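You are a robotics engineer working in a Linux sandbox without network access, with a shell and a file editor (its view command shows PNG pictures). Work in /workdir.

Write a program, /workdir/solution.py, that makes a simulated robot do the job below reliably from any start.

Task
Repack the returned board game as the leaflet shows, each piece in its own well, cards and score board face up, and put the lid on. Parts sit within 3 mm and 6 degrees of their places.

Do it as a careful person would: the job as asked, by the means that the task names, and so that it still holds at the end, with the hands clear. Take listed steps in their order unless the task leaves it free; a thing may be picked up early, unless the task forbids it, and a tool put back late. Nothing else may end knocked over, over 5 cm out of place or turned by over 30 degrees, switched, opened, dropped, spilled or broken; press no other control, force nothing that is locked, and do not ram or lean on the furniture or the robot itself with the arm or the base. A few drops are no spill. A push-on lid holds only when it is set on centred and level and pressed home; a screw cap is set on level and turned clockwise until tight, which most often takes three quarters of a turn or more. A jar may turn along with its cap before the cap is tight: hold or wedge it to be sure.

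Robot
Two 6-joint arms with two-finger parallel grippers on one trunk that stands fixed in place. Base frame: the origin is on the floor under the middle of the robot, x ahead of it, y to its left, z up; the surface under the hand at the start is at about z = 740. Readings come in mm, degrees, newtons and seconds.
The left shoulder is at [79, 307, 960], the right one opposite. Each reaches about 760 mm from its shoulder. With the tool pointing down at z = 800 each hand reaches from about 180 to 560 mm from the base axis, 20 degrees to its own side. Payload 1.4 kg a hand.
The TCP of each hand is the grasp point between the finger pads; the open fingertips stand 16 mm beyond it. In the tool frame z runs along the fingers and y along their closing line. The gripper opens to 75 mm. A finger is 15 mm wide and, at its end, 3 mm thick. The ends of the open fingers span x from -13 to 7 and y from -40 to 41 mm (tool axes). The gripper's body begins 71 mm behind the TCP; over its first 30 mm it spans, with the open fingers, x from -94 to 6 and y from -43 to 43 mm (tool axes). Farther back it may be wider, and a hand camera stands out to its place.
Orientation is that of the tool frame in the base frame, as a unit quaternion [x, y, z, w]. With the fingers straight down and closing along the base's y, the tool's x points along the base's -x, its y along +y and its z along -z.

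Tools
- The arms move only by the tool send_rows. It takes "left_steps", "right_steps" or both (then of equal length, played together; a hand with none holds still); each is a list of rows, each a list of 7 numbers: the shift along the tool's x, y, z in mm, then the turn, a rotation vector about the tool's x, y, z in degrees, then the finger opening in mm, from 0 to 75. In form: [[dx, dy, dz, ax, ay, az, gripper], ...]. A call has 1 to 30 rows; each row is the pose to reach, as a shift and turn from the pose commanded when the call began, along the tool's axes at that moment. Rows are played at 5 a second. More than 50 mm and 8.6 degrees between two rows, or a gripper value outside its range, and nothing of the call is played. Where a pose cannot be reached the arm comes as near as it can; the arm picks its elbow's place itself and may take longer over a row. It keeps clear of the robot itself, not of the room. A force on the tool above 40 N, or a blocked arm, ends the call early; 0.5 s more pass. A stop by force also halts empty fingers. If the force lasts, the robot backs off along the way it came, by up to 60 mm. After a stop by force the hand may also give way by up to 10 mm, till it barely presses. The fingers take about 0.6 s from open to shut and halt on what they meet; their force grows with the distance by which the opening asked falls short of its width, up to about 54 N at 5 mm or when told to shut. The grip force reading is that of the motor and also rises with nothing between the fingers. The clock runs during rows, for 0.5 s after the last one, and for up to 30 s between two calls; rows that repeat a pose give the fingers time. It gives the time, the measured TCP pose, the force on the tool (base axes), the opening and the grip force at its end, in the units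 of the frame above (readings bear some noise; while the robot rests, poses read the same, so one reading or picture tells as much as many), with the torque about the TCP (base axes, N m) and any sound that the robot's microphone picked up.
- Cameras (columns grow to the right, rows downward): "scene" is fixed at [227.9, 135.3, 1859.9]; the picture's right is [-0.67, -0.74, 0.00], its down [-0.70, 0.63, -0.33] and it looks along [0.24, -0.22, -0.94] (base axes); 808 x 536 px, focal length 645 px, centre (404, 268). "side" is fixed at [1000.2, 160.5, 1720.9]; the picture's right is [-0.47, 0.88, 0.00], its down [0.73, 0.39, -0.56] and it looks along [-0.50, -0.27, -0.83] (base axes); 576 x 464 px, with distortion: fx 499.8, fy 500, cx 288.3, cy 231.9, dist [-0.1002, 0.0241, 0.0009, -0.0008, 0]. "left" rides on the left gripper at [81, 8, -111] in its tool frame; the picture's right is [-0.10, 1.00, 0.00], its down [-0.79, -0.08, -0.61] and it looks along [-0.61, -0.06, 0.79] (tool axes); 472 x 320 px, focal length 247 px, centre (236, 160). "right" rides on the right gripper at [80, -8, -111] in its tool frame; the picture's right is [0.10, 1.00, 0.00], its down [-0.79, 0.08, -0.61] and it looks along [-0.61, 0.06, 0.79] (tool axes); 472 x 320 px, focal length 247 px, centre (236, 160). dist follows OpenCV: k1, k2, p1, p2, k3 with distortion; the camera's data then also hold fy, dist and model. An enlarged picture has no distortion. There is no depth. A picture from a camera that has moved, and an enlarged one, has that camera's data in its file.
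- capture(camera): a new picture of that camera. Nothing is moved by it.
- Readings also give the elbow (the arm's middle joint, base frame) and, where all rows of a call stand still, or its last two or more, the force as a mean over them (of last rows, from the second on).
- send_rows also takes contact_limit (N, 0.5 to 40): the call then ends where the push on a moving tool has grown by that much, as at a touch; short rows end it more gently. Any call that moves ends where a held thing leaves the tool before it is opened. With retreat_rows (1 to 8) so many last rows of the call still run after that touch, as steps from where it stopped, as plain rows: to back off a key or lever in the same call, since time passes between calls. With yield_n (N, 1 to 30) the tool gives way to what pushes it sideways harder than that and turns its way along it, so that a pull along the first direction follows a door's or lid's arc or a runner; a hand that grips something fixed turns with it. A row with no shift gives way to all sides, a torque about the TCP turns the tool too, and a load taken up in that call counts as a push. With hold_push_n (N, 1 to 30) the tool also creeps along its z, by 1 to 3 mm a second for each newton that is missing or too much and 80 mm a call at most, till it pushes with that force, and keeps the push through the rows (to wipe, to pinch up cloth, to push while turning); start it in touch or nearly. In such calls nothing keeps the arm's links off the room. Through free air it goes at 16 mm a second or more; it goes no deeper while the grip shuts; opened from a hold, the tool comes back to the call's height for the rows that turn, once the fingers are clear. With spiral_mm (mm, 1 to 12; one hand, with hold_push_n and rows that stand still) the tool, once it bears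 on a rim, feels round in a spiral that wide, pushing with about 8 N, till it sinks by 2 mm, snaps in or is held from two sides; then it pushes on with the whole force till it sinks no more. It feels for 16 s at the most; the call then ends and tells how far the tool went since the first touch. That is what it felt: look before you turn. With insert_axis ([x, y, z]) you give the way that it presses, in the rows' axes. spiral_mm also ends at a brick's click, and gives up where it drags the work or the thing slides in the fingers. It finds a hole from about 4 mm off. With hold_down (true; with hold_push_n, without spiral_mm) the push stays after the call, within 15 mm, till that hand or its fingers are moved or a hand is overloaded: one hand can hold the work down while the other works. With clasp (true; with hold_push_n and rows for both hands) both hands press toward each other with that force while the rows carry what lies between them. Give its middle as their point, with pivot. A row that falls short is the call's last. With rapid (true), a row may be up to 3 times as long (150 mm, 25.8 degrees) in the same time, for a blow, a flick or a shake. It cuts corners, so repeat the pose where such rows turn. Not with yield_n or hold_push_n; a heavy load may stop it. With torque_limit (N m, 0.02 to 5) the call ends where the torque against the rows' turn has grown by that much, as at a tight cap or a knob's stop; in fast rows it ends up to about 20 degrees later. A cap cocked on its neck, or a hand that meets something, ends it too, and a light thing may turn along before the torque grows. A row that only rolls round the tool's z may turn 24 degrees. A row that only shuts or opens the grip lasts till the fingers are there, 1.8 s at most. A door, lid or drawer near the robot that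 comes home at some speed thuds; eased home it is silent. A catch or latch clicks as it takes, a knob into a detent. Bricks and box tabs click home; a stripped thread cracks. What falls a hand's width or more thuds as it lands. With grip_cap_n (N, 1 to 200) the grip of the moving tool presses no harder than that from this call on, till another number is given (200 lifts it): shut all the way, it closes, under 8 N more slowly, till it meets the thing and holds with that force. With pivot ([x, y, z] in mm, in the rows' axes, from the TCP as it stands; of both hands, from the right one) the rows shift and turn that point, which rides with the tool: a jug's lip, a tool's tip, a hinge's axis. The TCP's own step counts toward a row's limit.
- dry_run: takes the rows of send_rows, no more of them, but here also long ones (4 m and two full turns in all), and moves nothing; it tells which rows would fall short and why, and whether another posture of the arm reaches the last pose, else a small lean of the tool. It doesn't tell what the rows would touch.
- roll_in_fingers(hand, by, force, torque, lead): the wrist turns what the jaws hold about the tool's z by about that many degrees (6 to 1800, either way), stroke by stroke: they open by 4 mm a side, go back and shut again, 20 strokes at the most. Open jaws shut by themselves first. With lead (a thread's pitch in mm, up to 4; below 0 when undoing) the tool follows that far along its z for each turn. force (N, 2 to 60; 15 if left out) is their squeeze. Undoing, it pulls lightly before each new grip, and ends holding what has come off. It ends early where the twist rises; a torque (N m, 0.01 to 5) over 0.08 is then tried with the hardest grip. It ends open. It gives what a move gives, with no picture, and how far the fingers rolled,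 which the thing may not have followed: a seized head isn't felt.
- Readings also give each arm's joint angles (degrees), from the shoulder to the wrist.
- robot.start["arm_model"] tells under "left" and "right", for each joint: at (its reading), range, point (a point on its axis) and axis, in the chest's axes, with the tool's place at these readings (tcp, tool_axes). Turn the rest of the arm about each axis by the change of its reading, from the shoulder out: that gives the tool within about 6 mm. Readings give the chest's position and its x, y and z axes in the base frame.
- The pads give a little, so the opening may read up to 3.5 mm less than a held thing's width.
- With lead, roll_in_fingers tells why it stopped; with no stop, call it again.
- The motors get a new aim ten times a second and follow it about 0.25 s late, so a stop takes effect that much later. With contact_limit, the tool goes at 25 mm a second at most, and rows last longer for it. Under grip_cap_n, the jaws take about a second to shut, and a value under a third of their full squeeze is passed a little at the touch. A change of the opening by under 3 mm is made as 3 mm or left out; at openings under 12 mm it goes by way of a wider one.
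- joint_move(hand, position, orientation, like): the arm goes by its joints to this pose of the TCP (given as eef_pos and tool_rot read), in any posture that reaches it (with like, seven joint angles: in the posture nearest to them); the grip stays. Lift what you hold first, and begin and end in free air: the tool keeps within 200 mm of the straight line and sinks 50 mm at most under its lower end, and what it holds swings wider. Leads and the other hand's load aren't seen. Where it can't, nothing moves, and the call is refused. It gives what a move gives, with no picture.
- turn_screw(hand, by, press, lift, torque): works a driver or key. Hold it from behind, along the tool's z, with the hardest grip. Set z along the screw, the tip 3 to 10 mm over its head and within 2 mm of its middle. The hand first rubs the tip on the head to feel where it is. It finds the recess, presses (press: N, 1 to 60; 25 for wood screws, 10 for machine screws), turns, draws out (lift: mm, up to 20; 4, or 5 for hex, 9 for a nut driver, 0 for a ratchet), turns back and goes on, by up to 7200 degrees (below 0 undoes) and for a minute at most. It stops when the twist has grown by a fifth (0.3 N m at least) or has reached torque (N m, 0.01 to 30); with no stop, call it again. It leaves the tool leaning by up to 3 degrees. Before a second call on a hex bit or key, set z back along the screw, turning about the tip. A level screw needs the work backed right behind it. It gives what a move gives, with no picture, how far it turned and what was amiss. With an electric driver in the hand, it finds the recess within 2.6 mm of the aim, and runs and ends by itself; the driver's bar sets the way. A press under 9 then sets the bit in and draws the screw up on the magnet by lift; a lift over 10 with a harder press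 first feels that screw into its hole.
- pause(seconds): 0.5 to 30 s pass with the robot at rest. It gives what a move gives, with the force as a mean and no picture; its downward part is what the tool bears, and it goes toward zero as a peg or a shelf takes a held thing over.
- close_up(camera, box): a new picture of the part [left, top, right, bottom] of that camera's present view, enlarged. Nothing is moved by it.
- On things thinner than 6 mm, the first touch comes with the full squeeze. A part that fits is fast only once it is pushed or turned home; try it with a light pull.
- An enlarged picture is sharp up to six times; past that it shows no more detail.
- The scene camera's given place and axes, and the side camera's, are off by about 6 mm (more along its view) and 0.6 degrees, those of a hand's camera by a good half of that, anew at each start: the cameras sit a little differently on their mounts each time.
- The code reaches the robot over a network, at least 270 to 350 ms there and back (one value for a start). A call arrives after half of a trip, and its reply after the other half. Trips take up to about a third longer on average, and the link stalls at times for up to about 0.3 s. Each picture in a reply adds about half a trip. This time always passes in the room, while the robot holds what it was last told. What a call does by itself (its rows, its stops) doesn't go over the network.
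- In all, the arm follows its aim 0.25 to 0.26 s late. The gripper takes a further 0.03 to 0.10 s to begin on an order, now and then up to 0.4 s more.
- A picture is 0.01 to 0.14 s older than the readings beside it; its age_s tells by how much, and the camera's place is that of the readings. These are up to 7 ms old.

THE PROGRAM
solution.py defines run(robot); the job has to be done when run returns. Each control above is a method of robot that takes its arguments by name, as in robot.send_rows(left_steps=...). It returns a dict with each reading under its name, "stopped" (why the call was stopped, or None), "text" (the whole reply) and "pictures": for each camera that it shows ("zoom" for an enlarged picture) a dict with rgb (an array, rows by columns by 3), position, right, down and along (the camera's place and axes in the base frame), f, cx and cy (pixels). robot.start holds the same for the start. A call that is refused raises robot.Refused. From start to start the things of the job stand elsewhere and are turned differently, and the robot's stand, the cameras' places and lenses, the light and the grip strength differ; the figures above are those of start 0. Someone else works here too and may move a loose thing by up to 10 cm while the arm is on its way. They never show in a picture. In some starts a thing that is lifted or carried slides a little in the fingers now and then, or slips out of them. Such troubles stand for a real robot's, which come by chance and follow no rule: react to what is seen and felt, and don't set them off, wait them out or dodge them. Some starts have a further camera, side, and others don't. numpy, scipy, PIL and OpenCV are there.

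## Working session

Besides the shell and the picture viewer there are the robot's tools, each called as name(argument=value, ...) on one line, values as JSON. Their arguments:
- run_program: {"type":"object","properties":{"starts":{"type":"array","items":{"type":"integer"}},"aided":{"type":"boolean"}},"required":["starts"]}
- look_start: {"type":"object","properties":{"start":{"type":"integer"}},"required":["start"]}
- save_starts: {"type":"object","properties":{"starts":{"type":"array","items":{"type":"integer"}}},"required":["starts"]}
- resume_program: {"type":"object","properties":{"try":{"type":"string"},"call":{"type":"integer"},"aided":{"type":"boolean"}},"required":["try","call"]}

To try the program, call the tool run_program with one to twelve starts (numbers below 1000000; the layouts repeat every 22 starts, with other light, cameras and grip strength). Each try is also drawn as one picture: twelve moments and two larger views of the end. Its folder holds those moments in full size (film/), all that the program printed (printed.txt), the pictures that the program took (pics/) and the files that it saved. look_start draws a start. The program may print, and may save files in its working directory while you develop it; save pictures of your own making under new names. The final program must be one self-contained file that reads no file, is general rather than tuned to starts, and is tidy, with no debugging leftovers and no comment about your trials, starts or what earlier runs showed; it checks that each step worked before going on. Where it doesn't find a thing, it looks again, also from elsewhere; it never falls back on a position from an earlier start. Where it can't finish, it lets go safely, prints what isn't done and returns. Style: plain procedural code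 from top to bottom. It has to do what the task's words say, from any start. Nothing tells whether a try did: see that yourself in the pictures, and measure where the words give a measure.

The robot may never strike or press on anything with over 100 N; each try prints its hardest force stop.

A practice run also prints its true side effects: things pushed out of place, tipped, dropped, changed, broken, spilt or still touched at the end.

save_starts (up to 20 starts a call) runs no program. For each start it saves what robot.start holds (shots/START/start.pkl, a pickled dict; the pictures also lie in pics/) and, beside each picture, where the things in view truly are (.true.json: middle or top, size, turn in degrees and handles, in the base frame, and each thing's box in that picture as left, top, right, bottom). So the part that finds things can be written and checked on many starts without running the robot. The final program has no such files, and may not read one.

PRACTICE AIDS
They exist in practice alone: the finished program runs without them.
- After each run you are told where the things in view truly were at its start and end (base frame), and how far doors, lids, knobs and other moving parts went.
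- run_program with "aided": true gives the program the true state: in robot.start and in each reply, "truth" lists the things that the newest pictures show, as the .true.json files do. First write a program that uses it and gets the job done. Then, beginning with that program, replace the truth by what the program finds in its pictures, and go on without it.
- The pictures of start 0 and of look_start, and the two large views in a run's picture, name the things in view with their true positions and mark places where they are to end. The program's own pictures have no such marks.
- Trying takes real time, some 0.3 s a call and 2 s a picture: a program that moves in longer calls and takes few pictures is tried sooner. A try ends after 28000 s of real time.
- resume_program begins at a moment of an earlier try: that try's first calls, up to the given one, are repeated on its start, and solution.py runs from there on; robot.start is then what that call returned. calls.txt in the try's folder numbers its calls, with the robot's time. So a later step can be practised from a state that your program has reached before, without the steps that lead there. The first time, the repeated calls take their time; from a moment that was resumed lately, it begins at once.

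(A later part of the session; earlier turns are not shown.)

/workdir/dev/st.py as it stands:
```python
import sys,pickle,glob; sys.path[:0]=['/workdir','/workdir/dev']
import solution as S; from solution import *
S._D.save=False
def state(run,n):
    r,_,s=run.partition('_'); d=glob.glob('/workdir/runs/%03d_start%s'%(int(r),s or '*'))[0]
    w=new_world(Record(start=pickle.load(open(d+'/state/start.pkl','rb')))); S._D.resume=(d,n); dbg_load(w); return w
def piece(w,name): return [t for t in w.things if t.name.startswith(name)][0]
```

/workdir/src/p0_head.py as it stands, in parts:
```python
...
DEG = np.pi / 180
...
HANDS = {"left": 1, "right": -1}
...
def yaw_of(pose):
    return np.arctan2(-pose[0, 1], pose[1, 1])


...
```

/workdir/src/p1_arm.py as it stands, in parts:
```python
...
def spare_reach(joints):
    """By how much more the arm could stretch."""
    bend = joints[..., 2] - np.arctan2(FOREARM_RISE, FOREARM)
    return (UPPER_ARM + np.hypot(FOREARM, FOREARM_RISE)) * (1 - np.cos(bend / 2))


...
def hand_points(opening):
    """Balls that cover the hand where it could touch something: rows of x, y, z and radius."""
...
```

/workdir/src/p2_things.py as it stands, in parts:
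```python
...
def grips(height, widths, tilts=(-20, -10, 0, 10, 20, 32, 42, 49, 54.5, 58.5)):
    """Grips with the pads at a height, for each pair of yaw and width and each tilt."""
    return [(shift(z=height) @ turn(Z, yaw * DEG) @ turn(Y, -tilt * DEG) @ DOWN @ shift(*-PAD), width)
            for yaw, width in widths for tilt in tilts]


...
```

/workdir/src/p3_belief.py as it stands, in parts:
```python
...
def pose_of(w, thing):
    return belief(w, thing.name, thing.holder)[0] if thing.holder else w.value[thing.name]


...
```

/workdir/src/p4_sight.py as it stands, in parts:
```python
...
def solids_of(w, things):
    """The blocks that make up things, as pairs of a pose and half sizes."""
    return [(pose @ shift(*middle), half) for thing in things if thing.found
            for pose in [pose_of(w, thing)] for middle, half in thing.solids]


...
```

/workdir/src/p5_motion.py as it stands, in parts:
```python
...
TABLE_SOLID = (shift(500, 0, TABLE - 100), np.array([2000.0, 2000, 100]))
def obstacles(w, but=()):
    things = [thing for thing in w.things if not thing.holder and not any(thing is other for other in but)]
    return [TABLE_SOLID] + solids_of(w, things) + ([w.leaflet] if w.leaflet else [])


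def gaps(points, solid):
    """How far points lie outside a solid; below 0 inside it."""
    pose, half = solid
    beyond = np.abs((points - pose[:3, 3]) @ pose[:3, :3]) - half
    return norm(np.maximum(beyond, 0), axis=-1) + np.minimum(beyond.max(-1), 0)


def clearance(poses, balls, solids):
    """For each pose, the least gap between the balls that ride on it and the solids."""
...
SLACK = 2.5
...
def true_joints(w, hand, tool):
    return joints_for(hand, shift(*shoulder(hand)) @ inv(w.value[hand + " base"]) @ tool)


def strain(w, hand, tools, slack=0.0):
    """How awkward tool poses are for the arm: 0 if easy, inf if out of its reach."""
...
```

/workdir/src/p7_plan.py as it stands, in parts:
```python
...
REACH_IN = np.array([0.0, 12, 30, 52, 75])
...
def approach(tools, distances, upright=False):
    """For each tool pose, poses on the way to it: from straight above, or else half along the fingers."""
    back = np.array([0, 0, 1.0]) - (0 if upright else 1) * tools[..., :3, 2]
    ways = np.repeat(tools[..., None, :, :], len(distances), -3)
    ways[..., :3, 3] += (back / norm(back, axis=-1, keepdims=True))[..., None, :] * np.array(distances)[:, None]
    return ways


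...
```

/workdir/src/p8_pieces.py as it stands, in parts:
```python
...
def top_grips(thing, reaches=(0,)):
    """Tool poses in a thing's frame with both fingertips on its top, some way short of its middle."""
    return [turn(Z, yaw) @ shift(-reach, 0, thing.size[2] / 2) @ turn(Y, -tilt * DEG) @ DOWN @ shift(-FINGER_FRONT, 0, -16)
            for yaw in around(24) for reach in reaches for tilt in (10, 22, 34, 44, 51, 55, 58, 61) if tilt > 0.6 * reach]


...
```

View /workdir/v/a.png

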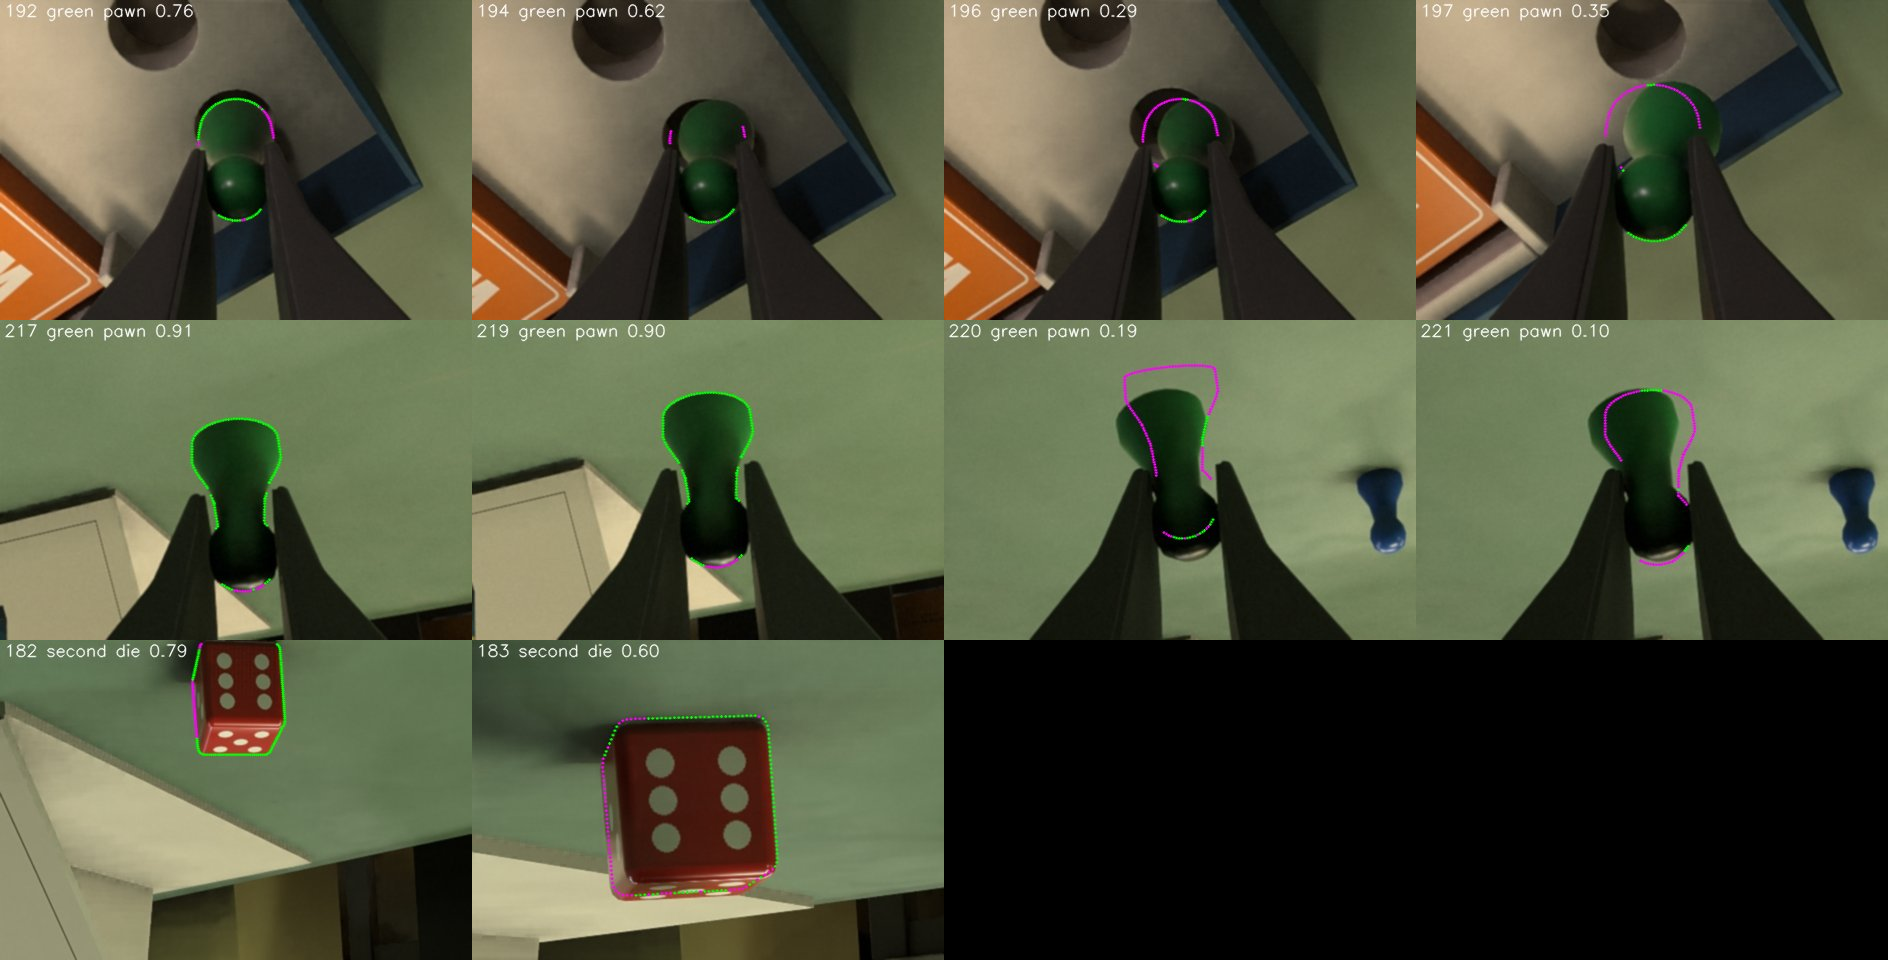

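```bash
cd /workdir; grep -B1 -A3 "PACK red" runs/035_start8/log.txt | head -8; cat > dev/tt.py <<'E'
from st import *
import re
n=int(re.findall(r'== state (\d+)\nPACK red',open('/workdir/runs/035_start8/log.txt').read())[0])
w=state('35_8',n)
p=piece(w,'red'); P=pose_of(w,p); print(P[:3,3],w.leaflet[0][:3,3],yaw_of(w.leaflet[0])/DEG,w.leaflet[1],gaps(P[:3,3],w.leaflet), pose_of(w,w.lid)[:3,3])
for h in HANDS:
  for g,_ in p.grips[6:10]:
    T=P@p.turns@g; ways=approach(T,REACH_IN); s=strain(w,h,ways,SLACK).max(1)
    for k in np.where(np.isfinite(s))[0]:
        j=true_joints(w,h,T[k])-w.value[h+' offset']
        print(h,np.degrees(np.arccos(-g[2,2])).round(),s[k].round(2),spare_reach(j).round(1),(j/DEG).round(),[clearance(ways[k],hand_points(28),[o]).min().round(1) for o in [TABLE_SOLID,w.leaflet]+solids_of(w,[w.lid])],clearance(ways[k],hand_points(28),solids_of(w,[w.box])).min().round(1))
w=state('35_16',337); p=piece(w,'second'); P=pose_of(w,p); h='left'
print(P[:3,3],gaps(P[:3,3],w.leaflet))
for g in top_grips(p,(0,2)):
    ways=approach(P@g,REACH_IN); s=strain(w,h,ways,SLACK).max()
    if np.isfinite(s):
        j=true_joints(w,h,P@g)-w.value[h+' offset']
        print(h,np.degrees(np.arccos(-g[2,2])).round(),s.round(2),spare_reach(j).round(1),(j/DEG).round(),[clearance(ways,hand_points(6),[o]).min().round(1) for o in [TABLE_SOLID,w.leaflet]],clearance(ways,hand_points(6),obstacles(w,[p])[1:]).min().round(1))
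E
python dev/tt.py | sed 's/np.float64//g'
```

```text
== state 407
PACK red pawn inf None None t=692/403
STAGE red pawn inf None None t=692/403
TROUBLE no hand can grip the red pawn t=692/403
left off [ 0.26  0.33 -0.46  3.24  0.12  1.33] base [-3.46  6.96 -3.18  0.23 -1.32 -0.07] mount [  75.08    8.64 -108.43] given [  80.85    7.27 -110.96]
--
== state 411
PACK red pawn inf None None t=700/407
[683.38 -47.88 747.67] [ 886. -115.  890.] -0.0 [150. 228. 150.] 52.61511168875393 [ 552.67 -335.64  756.02]
[759.91 174.46 749.  ] 30.31094918560126
left 61.0 2.0 8.6 [  5.  84.  35.   5.  68. -14.] [(0.2), (12.1)] 12.1
left 58.0 2.1 2.5 [  5.  88.  25.  14.  69. -15.] [(8.0), (9.3)] 9.3
left 61.0 1.95 10.4 [  5.  83.  37.   4.  68. -14.] [(0.2), (13.7)] 13.7
left 58.0 2.0 8.9 [ 9. 83. 35.  7. 84. -5.] [(8.0), (5.4)] 5.4
left 61.0 1.15 17.2 [ 9. 80. 43. -1. 84. -5.] [(0.2), (6.3)] 6.3
left 58.0 1.89 10.9 [ 9. 82. 37.  6. 84. -5.] [(8.0), (5.7)] 5.7
left 61.0 0.96 19.2 [ 9. 80. 45. -2. 84. -5.] [(0.2), (6.8)] 6.8
left 58.0 2.0 5.2 [12. 85. 30. 11. 99.  5.] [(8.0), (0.5)] 0.5
left 61.0 1.58 13.4 [ 12.  82.  40.   1. 100.   4.] [(0.3), (2.7)] 2.7
left 58.0 2.0 7.1 [12. 84. 33.  9. 99.  5.] [(8.0), (2.5)] 2.5
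left 61.0 1.36 15.3 [ 12.  81.  42.   0. 100.   4.] [(0.3), (2.6)] 2.6
```

```bash
cd /workdir && wc -l src/*.py && cat src/p0_head.py src/p1_arm.py src/p2_things.py
```

```text
   104 src/p0_head.py
   114 src/p1_arm.py
   169 src/p2_things.py
   153 src/p3_belief.py
   345 src/p4_sight.py
   262 src/p5_motion.py
   320 src/p6_search.py
   150 src/p7_plan.py
   383 src/p8_pieces.py
   293 src/p9_box.py
    65 src/pz_run.py
  2358 total
"""Repack a board game as its leaflet shows and put the lid on.

The program finds the things in the pictures, measures how far the arms and
cameras lie from their readings, pulls the box within reach of both hands, sets
each piece into its well under the eye of the hand camera, and lifts the lid on
between both hands. Every step is checked, and is done again if it went wrong.

Lengths are in mm and angles in radians. Poses are 4x4 matrices.
"""
from itertools import islice, product
from types import SimpleNamespace as Record

import cv2
import numpy as np
from numpy.linalg import inv, norm
from scipy.linalg import block_diag
from scipy.spatial.transform import Rotation

DEG = np.pi / 180
TABLE = 740.0
HANDS = {"left": 1, "right": -1}
X, Y, Z = 0, 1, 2


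class Trouble(Exception):
    """A step did not work out: look again and start it afresh."""


class Slid(Trouble):
    """A piece has slid in the fingers: the step has to be planned anew."""


# ---------------------------------------------------------------- geometry

def shift(x=0.0, y=0.0, z=0.0):
    pose = np.eye(4)
    pose[:3, 3] = x, y, z
    return pose


def turn(axis, angle):
    """The pose, or stack of poses, that turns about an axis."""
    angle = np.asarray(angle, float)
    pose = np.tile(np.eye(4), angle.shape + (1, 1))
    i, j = (axis + 1) % 3, (axis + 2) % 3
    pose[..., i, i] = pose[..., j, j] = np.cos(angle)
    pose[..., j, i] = np.sin(angle)
    pose[..., i, j] = -np.sin(angle)
    return pose


def on_table(x, y, yaw=0.0):
    return shift(x, y, TABLE) @ turn(Z, yaw)


def raised(pose, height):
    return shift(z=height) @ pose


def carry(pose, points):
    """Points of a frame, as seen from outside it."""
    return np.asarray(points, float) @ np.swapaxes(pose[..., :3, :3], -1, -2) + pose[..., None, :3, 3]


def as_step(pose):
    """A pose as six numbers: its shift and its rotation vector."""
    return np.r_[pose[:3, 3], Rotation.from_matrix(pose[:3, :3]).as_rotvec()]


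def as_pose(step):
    pose = shift(*step[:3])
    pose[:3, :3] = Rotation.from_rotvec(step[3:]).as_matrix()
    return pose


def adjoint(pose):
    """Carries a small step from inside a frame to outside it."""
    axes = pose[:3, :3]
    return np.block([[axes, np.cross(pose[:3, 3], axes.T).T], [np.zeros((3, 3)), axes]])


def between(start, end, mm, degrees):
    """Poses on the straight way from start (left out) to end, in steps no longer than given."""
    step = as_step(inv(start) @ end)
    count = int(max(1, np.ceil(norm(step[:3]) / mm), np.ceil(norm(step[3:]) / (degrees * DEG))))
    return [start @ as_pose(step * k / count) for k in range(1, count + 1)]


def yaw_of(pose):
    return np.arctan2(-pose[0, 1], pose[1, 1])


def wrapped(angle):
    return (angle + np.pi) % (2 * np.pi) - np.pi


def ramp(value, zero, one):
    return np.clip((value - zero) / (one - zero), 0, 1)


def around(count, span=2 * np.pi):
    return np.arange(count) * span / count


# ---------------------------------------------------------------- the arms

DOWN = np.diag([-1.0, 1, -1, 1])
UPPER_ARM, FOREARM, FOREARM_RISE, WRIST_LINK = 264.0, 245.0, 60.0, 74.0
WRIST_TO_TCP = np.array([-44.0, 0, -166.3])
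JOINT_AXES = (Z, Y, Y, Y, X, Z)
JOINT_LOW = np.array([-148, -88, 10, -88, 2, -118]) * DEG
JOINT_HIGH = np.array([173, 118, 175, 88, 178, 118]) * DEG
EASY_MARGIN = np.array([20, 15, 20, 15, 20, 20])
PARKED = np.array([-80, -5, 100, 85, 90, 0]) * DEG
WAITING = np.array([-25, 15, 108, 57, 90, 0]) * DEG
LINK_MASSES = ((1, (0, 0, 132), 1.24), (2, (120, 0, 55), 0.85), (3, (0, 0, -50), 0.46),
               (4, (0, 0, -20), 0.35), (5, (-5, 0, -70), 0.65))

# A finger in slices across the tool's z: z, least x, and thickness.
FINGER = np.array([(16, -4.5, 2.9), (0, -18.5, 5.4), (-12, -25.6, 7.4), (-39, -60, 17), (-52, -94, 23), (-70, -94, 23)])
FINGER_FRONT = 6.5
PAD = np.array([0.0, 0, 10])


def shoulder(hand):
    return np.array([60.0, 300 * HANDS[hand], 960])


def joint_signs(hand):
    return np.array([-HANDS[hand], 1, 1, 1, HANDS[hand], HANDS[hand]])


def link_poses(hand, joints):
    """The frames of the six joints and, last, of the tool."""
    angles = (joints - np.array([0, 0, 90, 90, 90, 0]) * DEG) * joint_signs(hand)
    links = (shoulder(hand), (20, 0, 0), (0, 0, UPPER_ARM), (FOREARM, 0, FOREARM_RISE), (0, 0, -WRIST_LINK), (0, 0, 0))
    poses = [np.eye(4)]
    for link, axis, angle in zip(links, JOINT_AXES, angles):
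        poses.append(poses[-1] @ shift(*link) @ turn(axis, angle))
    return poses[1:] + [poses[-1] @ shift(*WRIST_TO_TCP) @ DOWN]


def tool_at(hand, joints):
    return link_poses(hand, joints)[-1]


def joints_for(hand, tool):
    """The joint angles for a tool pose or a stack of them; nan where the arm is too short."""
    flange = tool @ DOWN
    wrist = tool[..., :3, 3] - flange[..., :3, :3] @ WRIST_TO_TCP - shoulder(hand)
    bearing = np.arctan2(wrist[..., 1], wrist[..., 0])
    local = turn(Z, -bearing) @ flange
    pitch = np.arctan2(local[..., 0, 2], local[..., 2, 2])
    lean = np.arcsin(np.clip(-local[..., 1, 2], -1, 1))
    roll = np.arctan2(local[..., 1, 0], local[..., 1, 1])
    out = np.hypot(wrist[..., 0], wrist[..., 1]) - 20 + WRIST_LINK * np.sin(pitch)
    up = wrist[..., 2] + WRIST_LINK * np.cos(pitch)
    forearm = np.hypot(FOREARM, FOREARM_RISE)
    cosine = (out ** 2 + up ** 2 - UPPER_ARM ** 2 - forearm ** 2) / (2 * UPPER_ARM * forearm)
    bend = np.arccos(np.where(np.abs(cosine) <= 1, cosine, np.nan))
    second = np.arctan2(out, up) - np.arctan2(forearm * np.sin(bend), UPPER_ARM + forearm * np.cos(bend))
    third = bend + np.arctan2(FOREARM_RISE, FOREARM)
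    side = HANDS[hand]
    return np.stack([-side * bearing, second, third, pitch + np.pi - second - third,
                     np.pi / 2 + side * lean, side * roll], -1)


def spare_reach(joints):
    """By how much more the arm could stretch."""
    bend = joints[..., 2] - np.arctan2(FOREARM_RISE, FOREARM)
    return (UPPER_ARM + np.hypot(FOREARM, FOREARM_RISE)) * (1 - np.cos(bend / 2))


def stand_gap(hand, tools):
    """How far tool poses are from those that the robot refuses as too near its own stand."""
    points = carry(tools, [(80, 0, -111), (-44, 0, -166), (-44, 0, -95), (0, 0, 0), (-80, 0, -60)])
    shelf = norm(np.maximum(points[..., ::2] - (182, 869), 0), axis=-1)
    foot = np.hypot(norm(points[..., :2] - shoulder(hand)[:2], axis=-1), np.maximum(points[..., 2] - 988, 0)) - 76
    return (np.minimum(shelf, foot) - (2, 11, 56, 9, 4)).min(-1)


def weight_torques(hand, joints):
    """What the arm's own weight puts on each joint, in N m."""
    poses = link_poses(hand, joints)
    torques = np.zeros(6)
    for link, point, mass in LINK_MASSES:
        middle = carry(poses[link], [point])[0]
        for j in range(link + 1):
            lever, axis = (middle - poses[j][:3, 3]) / 1000, poses[j][:3, JOINT_AXES[j]]
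            torques[j] += 9.81 * mass * (axis[1] * lever[0] - axis[0] * lever[1])
    return torques * joint_signs(hand)


def finger_piece(slices, side, opening):
    return np.array([(x, side * (opening / 2 + y), z)
                     for z, back, thick in slices for x in (back, FINGER_FRONT) for y in (0, thick)])


def hand_pieces(opening):
    """The hand as convex pieces, the two fingertips first."""
    fingers = [finger_piece(slices, side, opening) for slices in (FINGER[:3], FINGER[2:]) for side in (1, -1)]
    return fingers + [shift(-46, 0, -90)[:3, 3] + block(108, 124, 44)]


def hand_points(opening):
    """Balls that cover the hand where it could touch something: rows of x, y, z and radius."""
    heights = np.r_[16:-20:-3.0, -20:-53:-6.0]
    slices = FINGER[[0, 3, 4]]
    back, thick = (np.interp(-heights, -slices[:, 0], slices[:, k]) for k in (1, 2))
    balls = [(x, side * (opening / 2 + y), z, 0) for z, b, t in zip(heights, back, thick)
             for side in (1, -1) for x in (b, FINGER_FRONT) for y in (0, t)]
    balls += [(x, side * (opening / 2 + y), z, 0) for side in (1, -1)
              for x, y, z in ((1, 1, 16), (-76, 0, -46), (-76, 20, -46), (-94, 0, -52), (-94, 23, -52))]
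    balls += [(x, y, -80, 10) for x in (-88, -58, -30, 0) for y in (-52, -26, 0, 26, 52)]
    balls += [(80, 0, -113, 16), (50, 0, -122, 12), (20, 0, -130, 12), (-44, 0, -130, 50), (-44, 0, -185, 45)]
    return np.array(balls)


# ---------------------------------------------------------------- the game

BOX_X, BOX_Y, BOX_TOP, WALL = 110.0, 75.0, 48.0, 2.0
INSERT_TOP, FENCE_TOP, WELL_GAP = 22.0, 45.0, 1.2
LID_SIZE = np.array([226.0, 156, 32])
EVERY_WAY, LYING, UPSIDE_DOWN = turn(Z, around(24)), turn(Y, 90 * DEG), turn(Y, 180 * DEG)
PIP_SPOTS = np.array([(4.14 * i, 4.14 * j, 9) for i in (-1, 0, 1) for j in (-1, 0, 1)])


def block(x, y, z, rounding=0.0):
    """The corner points of a block about the origin."""
    corners = np.array([(i, j, k) for i in (-1, 1) for j in (-1, 1) for k in (-1, 1)])
    if not rounding:
        return corners * (x / 2, y / 2, z / 2)
    ways = np.array([(i, j, k) for i in range(3) for j in range(3) for k in range(3)][1:], float)
    ways = np.unique(np.round(ways / norm(ways, axis=1)[:, None], 3), axis=0)
    return (corners[:, None] * (np.array([x, y, z]) / 2 - rounding + rounding * ways)).reshape(-1, 3)


def lathe(profile):
    """The points of a round body, from pairs of radius and height."""
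    angles = around(40)
    return np.vstack([np.c_[r * np.cos(angles), r * np.sin(angles), np.full(40, z)] for r, z in profile])


def new_thing(name, size, parts, **more):
    """Parts are convex and make the outline; marks are flat colours, and lines printed frames, on top of them.

    Rests are the ways in which the thing lies on a table, turns the ways in which it looks the same.
    A grip is the tool's pose in the thing's frame with the width between the pads.
    """
    size = np.array(size, float)
    thing = Record(name=name, size=size, parts=parts, marks=[], lines=[], solids=[(np.zeros(3), size / 2)],
                   rests=[shift(z=size[2] / 2)], turns=np.eye(4)[None], grips=[], seat=None, rim=INSERT_TOP,
                   die=False, found=False, holder=None, packed=False, tries=0, support=0)
    thing.__dict__.update(more)
    thing.round = len(thing.turns) >= len(EVERY_WAY)
    return thing


def grips(height, widths, tilts=(-20, -10, 0, 10, 20, 32, 42, 49, 54.5, 58.5)):
    """Grips with the pads at a height, for each pair of yaw and width and each tilt."""
    return [(shift(z=height) @ turn(Z, yaw * DEG) @ turn(Y, -tilt * DEG) @ DOWN @ shift(*-PAD), width)
            for yaw, width in widths for tilt in tilts]


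def lying_grips(height, width, tilts):
    """Grips on a round thing that lies on its side, with the pads just above its axis."""
    return [(shift(-2.7) @ pose, width) for pose, width in grips(height, [(0, width)], tilts)]


def new_cards(colour, x):
    return new_thing(colour + " cards", (66, 45, 18), [(block(66, 45, 18, 0.8), colour)], seat=shift(x, 32, 23),
                     lines=[(block(60.2, 39.2, 3.6, 1.8) * (1, 1, 0) + (0, 0, 9), "white")],
                     turns=turn(Z, around(2)), grips=grips(5, [(0, 45), (90, 66)]))


def new_tub():
    parts = [(lathe([(18, 5.6), (18, 11.8), (16.8, 13)]), "yellow"), (lathe([(17, -13), (17.8, -12), (17.8, 5.6)]), "grey")]
    from_below = [(UPSIDE_DOWN @ pose, width) for pose, width in grips(7, [(0, 36)], (0, 30, 55))]
    return new_thing("tub", (36, 36, 26), parts, seat=shift(78, 32, 19), turns=EVERY_WAY,
                     rests=[shift(z=13), raised(LYING, 18), raised(UPSIDE_DOWN, 13)],
                     grips=grips(9.5, [(0, 36)]) + lying_grips(2, 36, (66, 90, 114, 135)) + from_below)


def new_timer():
    caps = [(lathe([(11, 28 * s), (11, 34.3 * s), (10.3, 35 * s)]), "mint") for s in (1, -1)]
    sideways = lying_grips(0, 21, (70, 80, 90, 100, 110, 122, 134, 144))
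    return new_thing("timer", (22, 22, 70), caps + [(lathe([(10, -28), (10, 28)]), None)],
                     rests=[shift(z=35), raised(LYING, 11)], seat=shift(62, -17, 21) @ LYING,
                     turns=np.concatenate([EVERY_WAY, EVERY_WAY @ UPSIDE_DOWN]),
                     grips=grips(0, [(0, 21)], (54, 58)) + grips(20, [(0, 21)]) + sideways)


def pips(spots):
    return [(lathe([(1.62, 0)]) + spot, "white") for spot in spots]


def new_die(name, x):
    return new_thing(name, (18, 18, 18), [(block(18, 18, 18, 1.7), "red")], seat=shift(x, -50, 22),
                     turns=turn(Z, around(4)), grips=grips(5, [(0, 18)]),
                     marks=pips(PIP_SPOTS[::2]), die=True)


def new_pawn(colour, x):
    head = [(7 * np.sin(a), 8.6 - 7.4 * np.cos(a)) for a in np.linspace(0.3, np.pi, 12)]
    profiles = [[(8.8, -16), (9, -12), (8.4, -10.5), (6.4, -7)], [(6.4, -7), (5.1, -3)], [(5.1, -3), (4.4, 4)], head]
    from_below = [(UPSIDE_DOWN @ pose, width) for pose, width in grips(13, [(0, 18)], (-15, 0, 20, 42, 55))]
    return new_thing(colour + " pawn", (18, 18, 32), [(lathe(p), colour) for p in profiles], seat=shift(x, -43, 21),
                     rests=[shift(z=16), raised(turn(Y, 96 * DEG), 7.6)], turns=EVERY_WAY,
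                     grips=grips(9, [(0, 14)]) + lying_grips(8.6, 14, (67, 80, 96, 112, 128, 144)) + from_below)


def new_board():
    stripes = [(block(188, 8, 0) + (0, y, 6), colour)
               for y, colour in ((15, "red"), (5, "yellow"), (-5, "green"), (-15, "blue"))]
    return new_thing("score board", (200, 50, 12), [(block(200, 50, 12, 0.8), "tan")], marks=stripes,
                     seat=shift(0, 32, 38), rim=FENCE_TOP, grips=grips(3.5, [(0, 50), (180, 50)]))


def new_lid():
    marks = [(block(226, 84, 0) + (0, 36, 16), "tan"), (block(226, 72, 0) + (0, -42, 16), "teal")]
    return new_thing("lid", LID_SIZE, [(block(*LID_SIZE), "teal"), (block(226, 156, 0) + (0, 0, 16), "tan")], marks=marks,
                     seat=shift(z=BOX_TOP + WALL - LID_SIZE[2] / 2), rim=BOX_TOP)


def new_box():
    """The box's frame lies in the middle of its floor, y towards the wells of the cards."""
    solids = [((0, 0, INSERT_TOP / 2), (BOX_X - WALL, BOX_Y - WALL, INSERT_TOP / 2))]
    for s in (1, -1):
        solids += [((s * (BOX_X - 1), 0, BOX_TOP / 2), (1, BOX_Y, BOX_TOP / 2)),
                   ((0, s * (BOX_Y - 1), BOX_TOP / 2), (BOX_X, 1, BOX_TOP / 2)),
                   ((s * 104, 32, 34), (3, 31, 12)),
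                   ((s * 98, 3.8, 34), (8, 2.6, 12)), ((s * 98, 60.2, 34), (8, 2.6, 12))]
    shell = block(2 * BOX_X, 2 * BOX_Y, BOX_TOP) + (0, 0, BOX_TOP / 2)
    walls = [(x, s * (BOX_Y - 1), 0) for s in (1, -1) for x in (-60, 0, 60)] + [(s * (BOX_X - 1), -35, 90) for s in (1, -1)]
    pinches = [(shift(x, y) @ pose, width) for x, y, yaw in walls
               for pose, width in grips(38, [(yaw, WALL), (yaw + 180, WALL)], (-15, 0, 15, 30, 45))]
    return new_thing("box", (2 * BOX_X, 2 * BOX_Y, BOX_TOP), [(shell, "teal")], rests=[np.eye(4)], grips=pinches,
                     solids=[(np.array(middle, float), np.array(half, float)) for middle, half in solids])


def new_pieces():
    """What goes into the box, in the leaflet's order."""
    pawns = [new_pawn(colour, x) for colour, x in (("green", -85), ("red", -54), ("blue", -23), ("yellow", 8))]
    return [new_cards("orange", -64), new_cards("purple", 14), new_tub(), new_timer(),
            new_die("first die", 46), new_die("second die", 82), *pawns, new_board()]


def nearest_turn(thing, pose, like):
    """Of the poses in which a thing looks just as it does at one, that which is turned most like another."""
    poses = pose @ thing.turns
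    return poses[np.argmax((poses[:, :3, :3] * like[:3, :3]).sum((1, 2)))]


def extent(thing, pose):
    """The least and the greatest coordinates of a thing at a pose."""
    points = carry(pose, np.vstack([points for points, _ in thing.parts]))
    return points.min(0), points.max(0)


def rectangle_edge(x, y, z, half_x, half_y):
    """Points round a level rectangle, each with its outward direction."""
    rows = []
    for out, along, depth, length in (((1, 0), (0, 1), half_x, half_y), ((0, 1), (1, 0), half_y, half_x)):
        places = np.linspace(3 - length, length - 3, int(length / 2) + 1)
        rows += [(x + s * depth * out[0] + t * along[0], y + s * depth * out[1] + t * along[1], z,
                  s * out[0], s * out[1], 0) for s in (1, -1) for t in places]
    return np.array(rows)


def box_edges(pieces):
    """Edge points of the box, and their kinds: 0 a well's rim, 1 the wall's foot inside,
    2 and 3 the wall's top inside and outside, 4 the wall's foot outside."""
    wells = []
    for piece in pieces[:-1]:
        low, high = extent(piece, piece.seat)
        (x, y, _), (half_x, half_y, _) = (low + high) / 2, (high - low) / 2 + WELL_GAP
        if piece.round and piece.seat[2, 2] > 0.5:
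            angles = around(int(2 * half_x) + 4)
            out = np.c_[np.cos(angles), np.sin(angles), 0 * angles]
            wells.append(np.c_[out * half_x + (x, y, INSERT_TOP), out])
        else:
            wells.append(rectangle_edge(x, y, INSERT_TOP, half_x, half_y))
    groups = [np.vstack(wells)] + [rectangle_edge(0, 0, z, BOX_X - inset, BOX_Y - inset)
                                   for z, inset in ((INSERT_TOP, WALL), (BOX_TOP, WALL), (BOX_TOP, 0), (0, 0))]
    return np.vstack(groups), np.concatenate([np.full(len(group), k) for k, group in enumerate(groups)])
```

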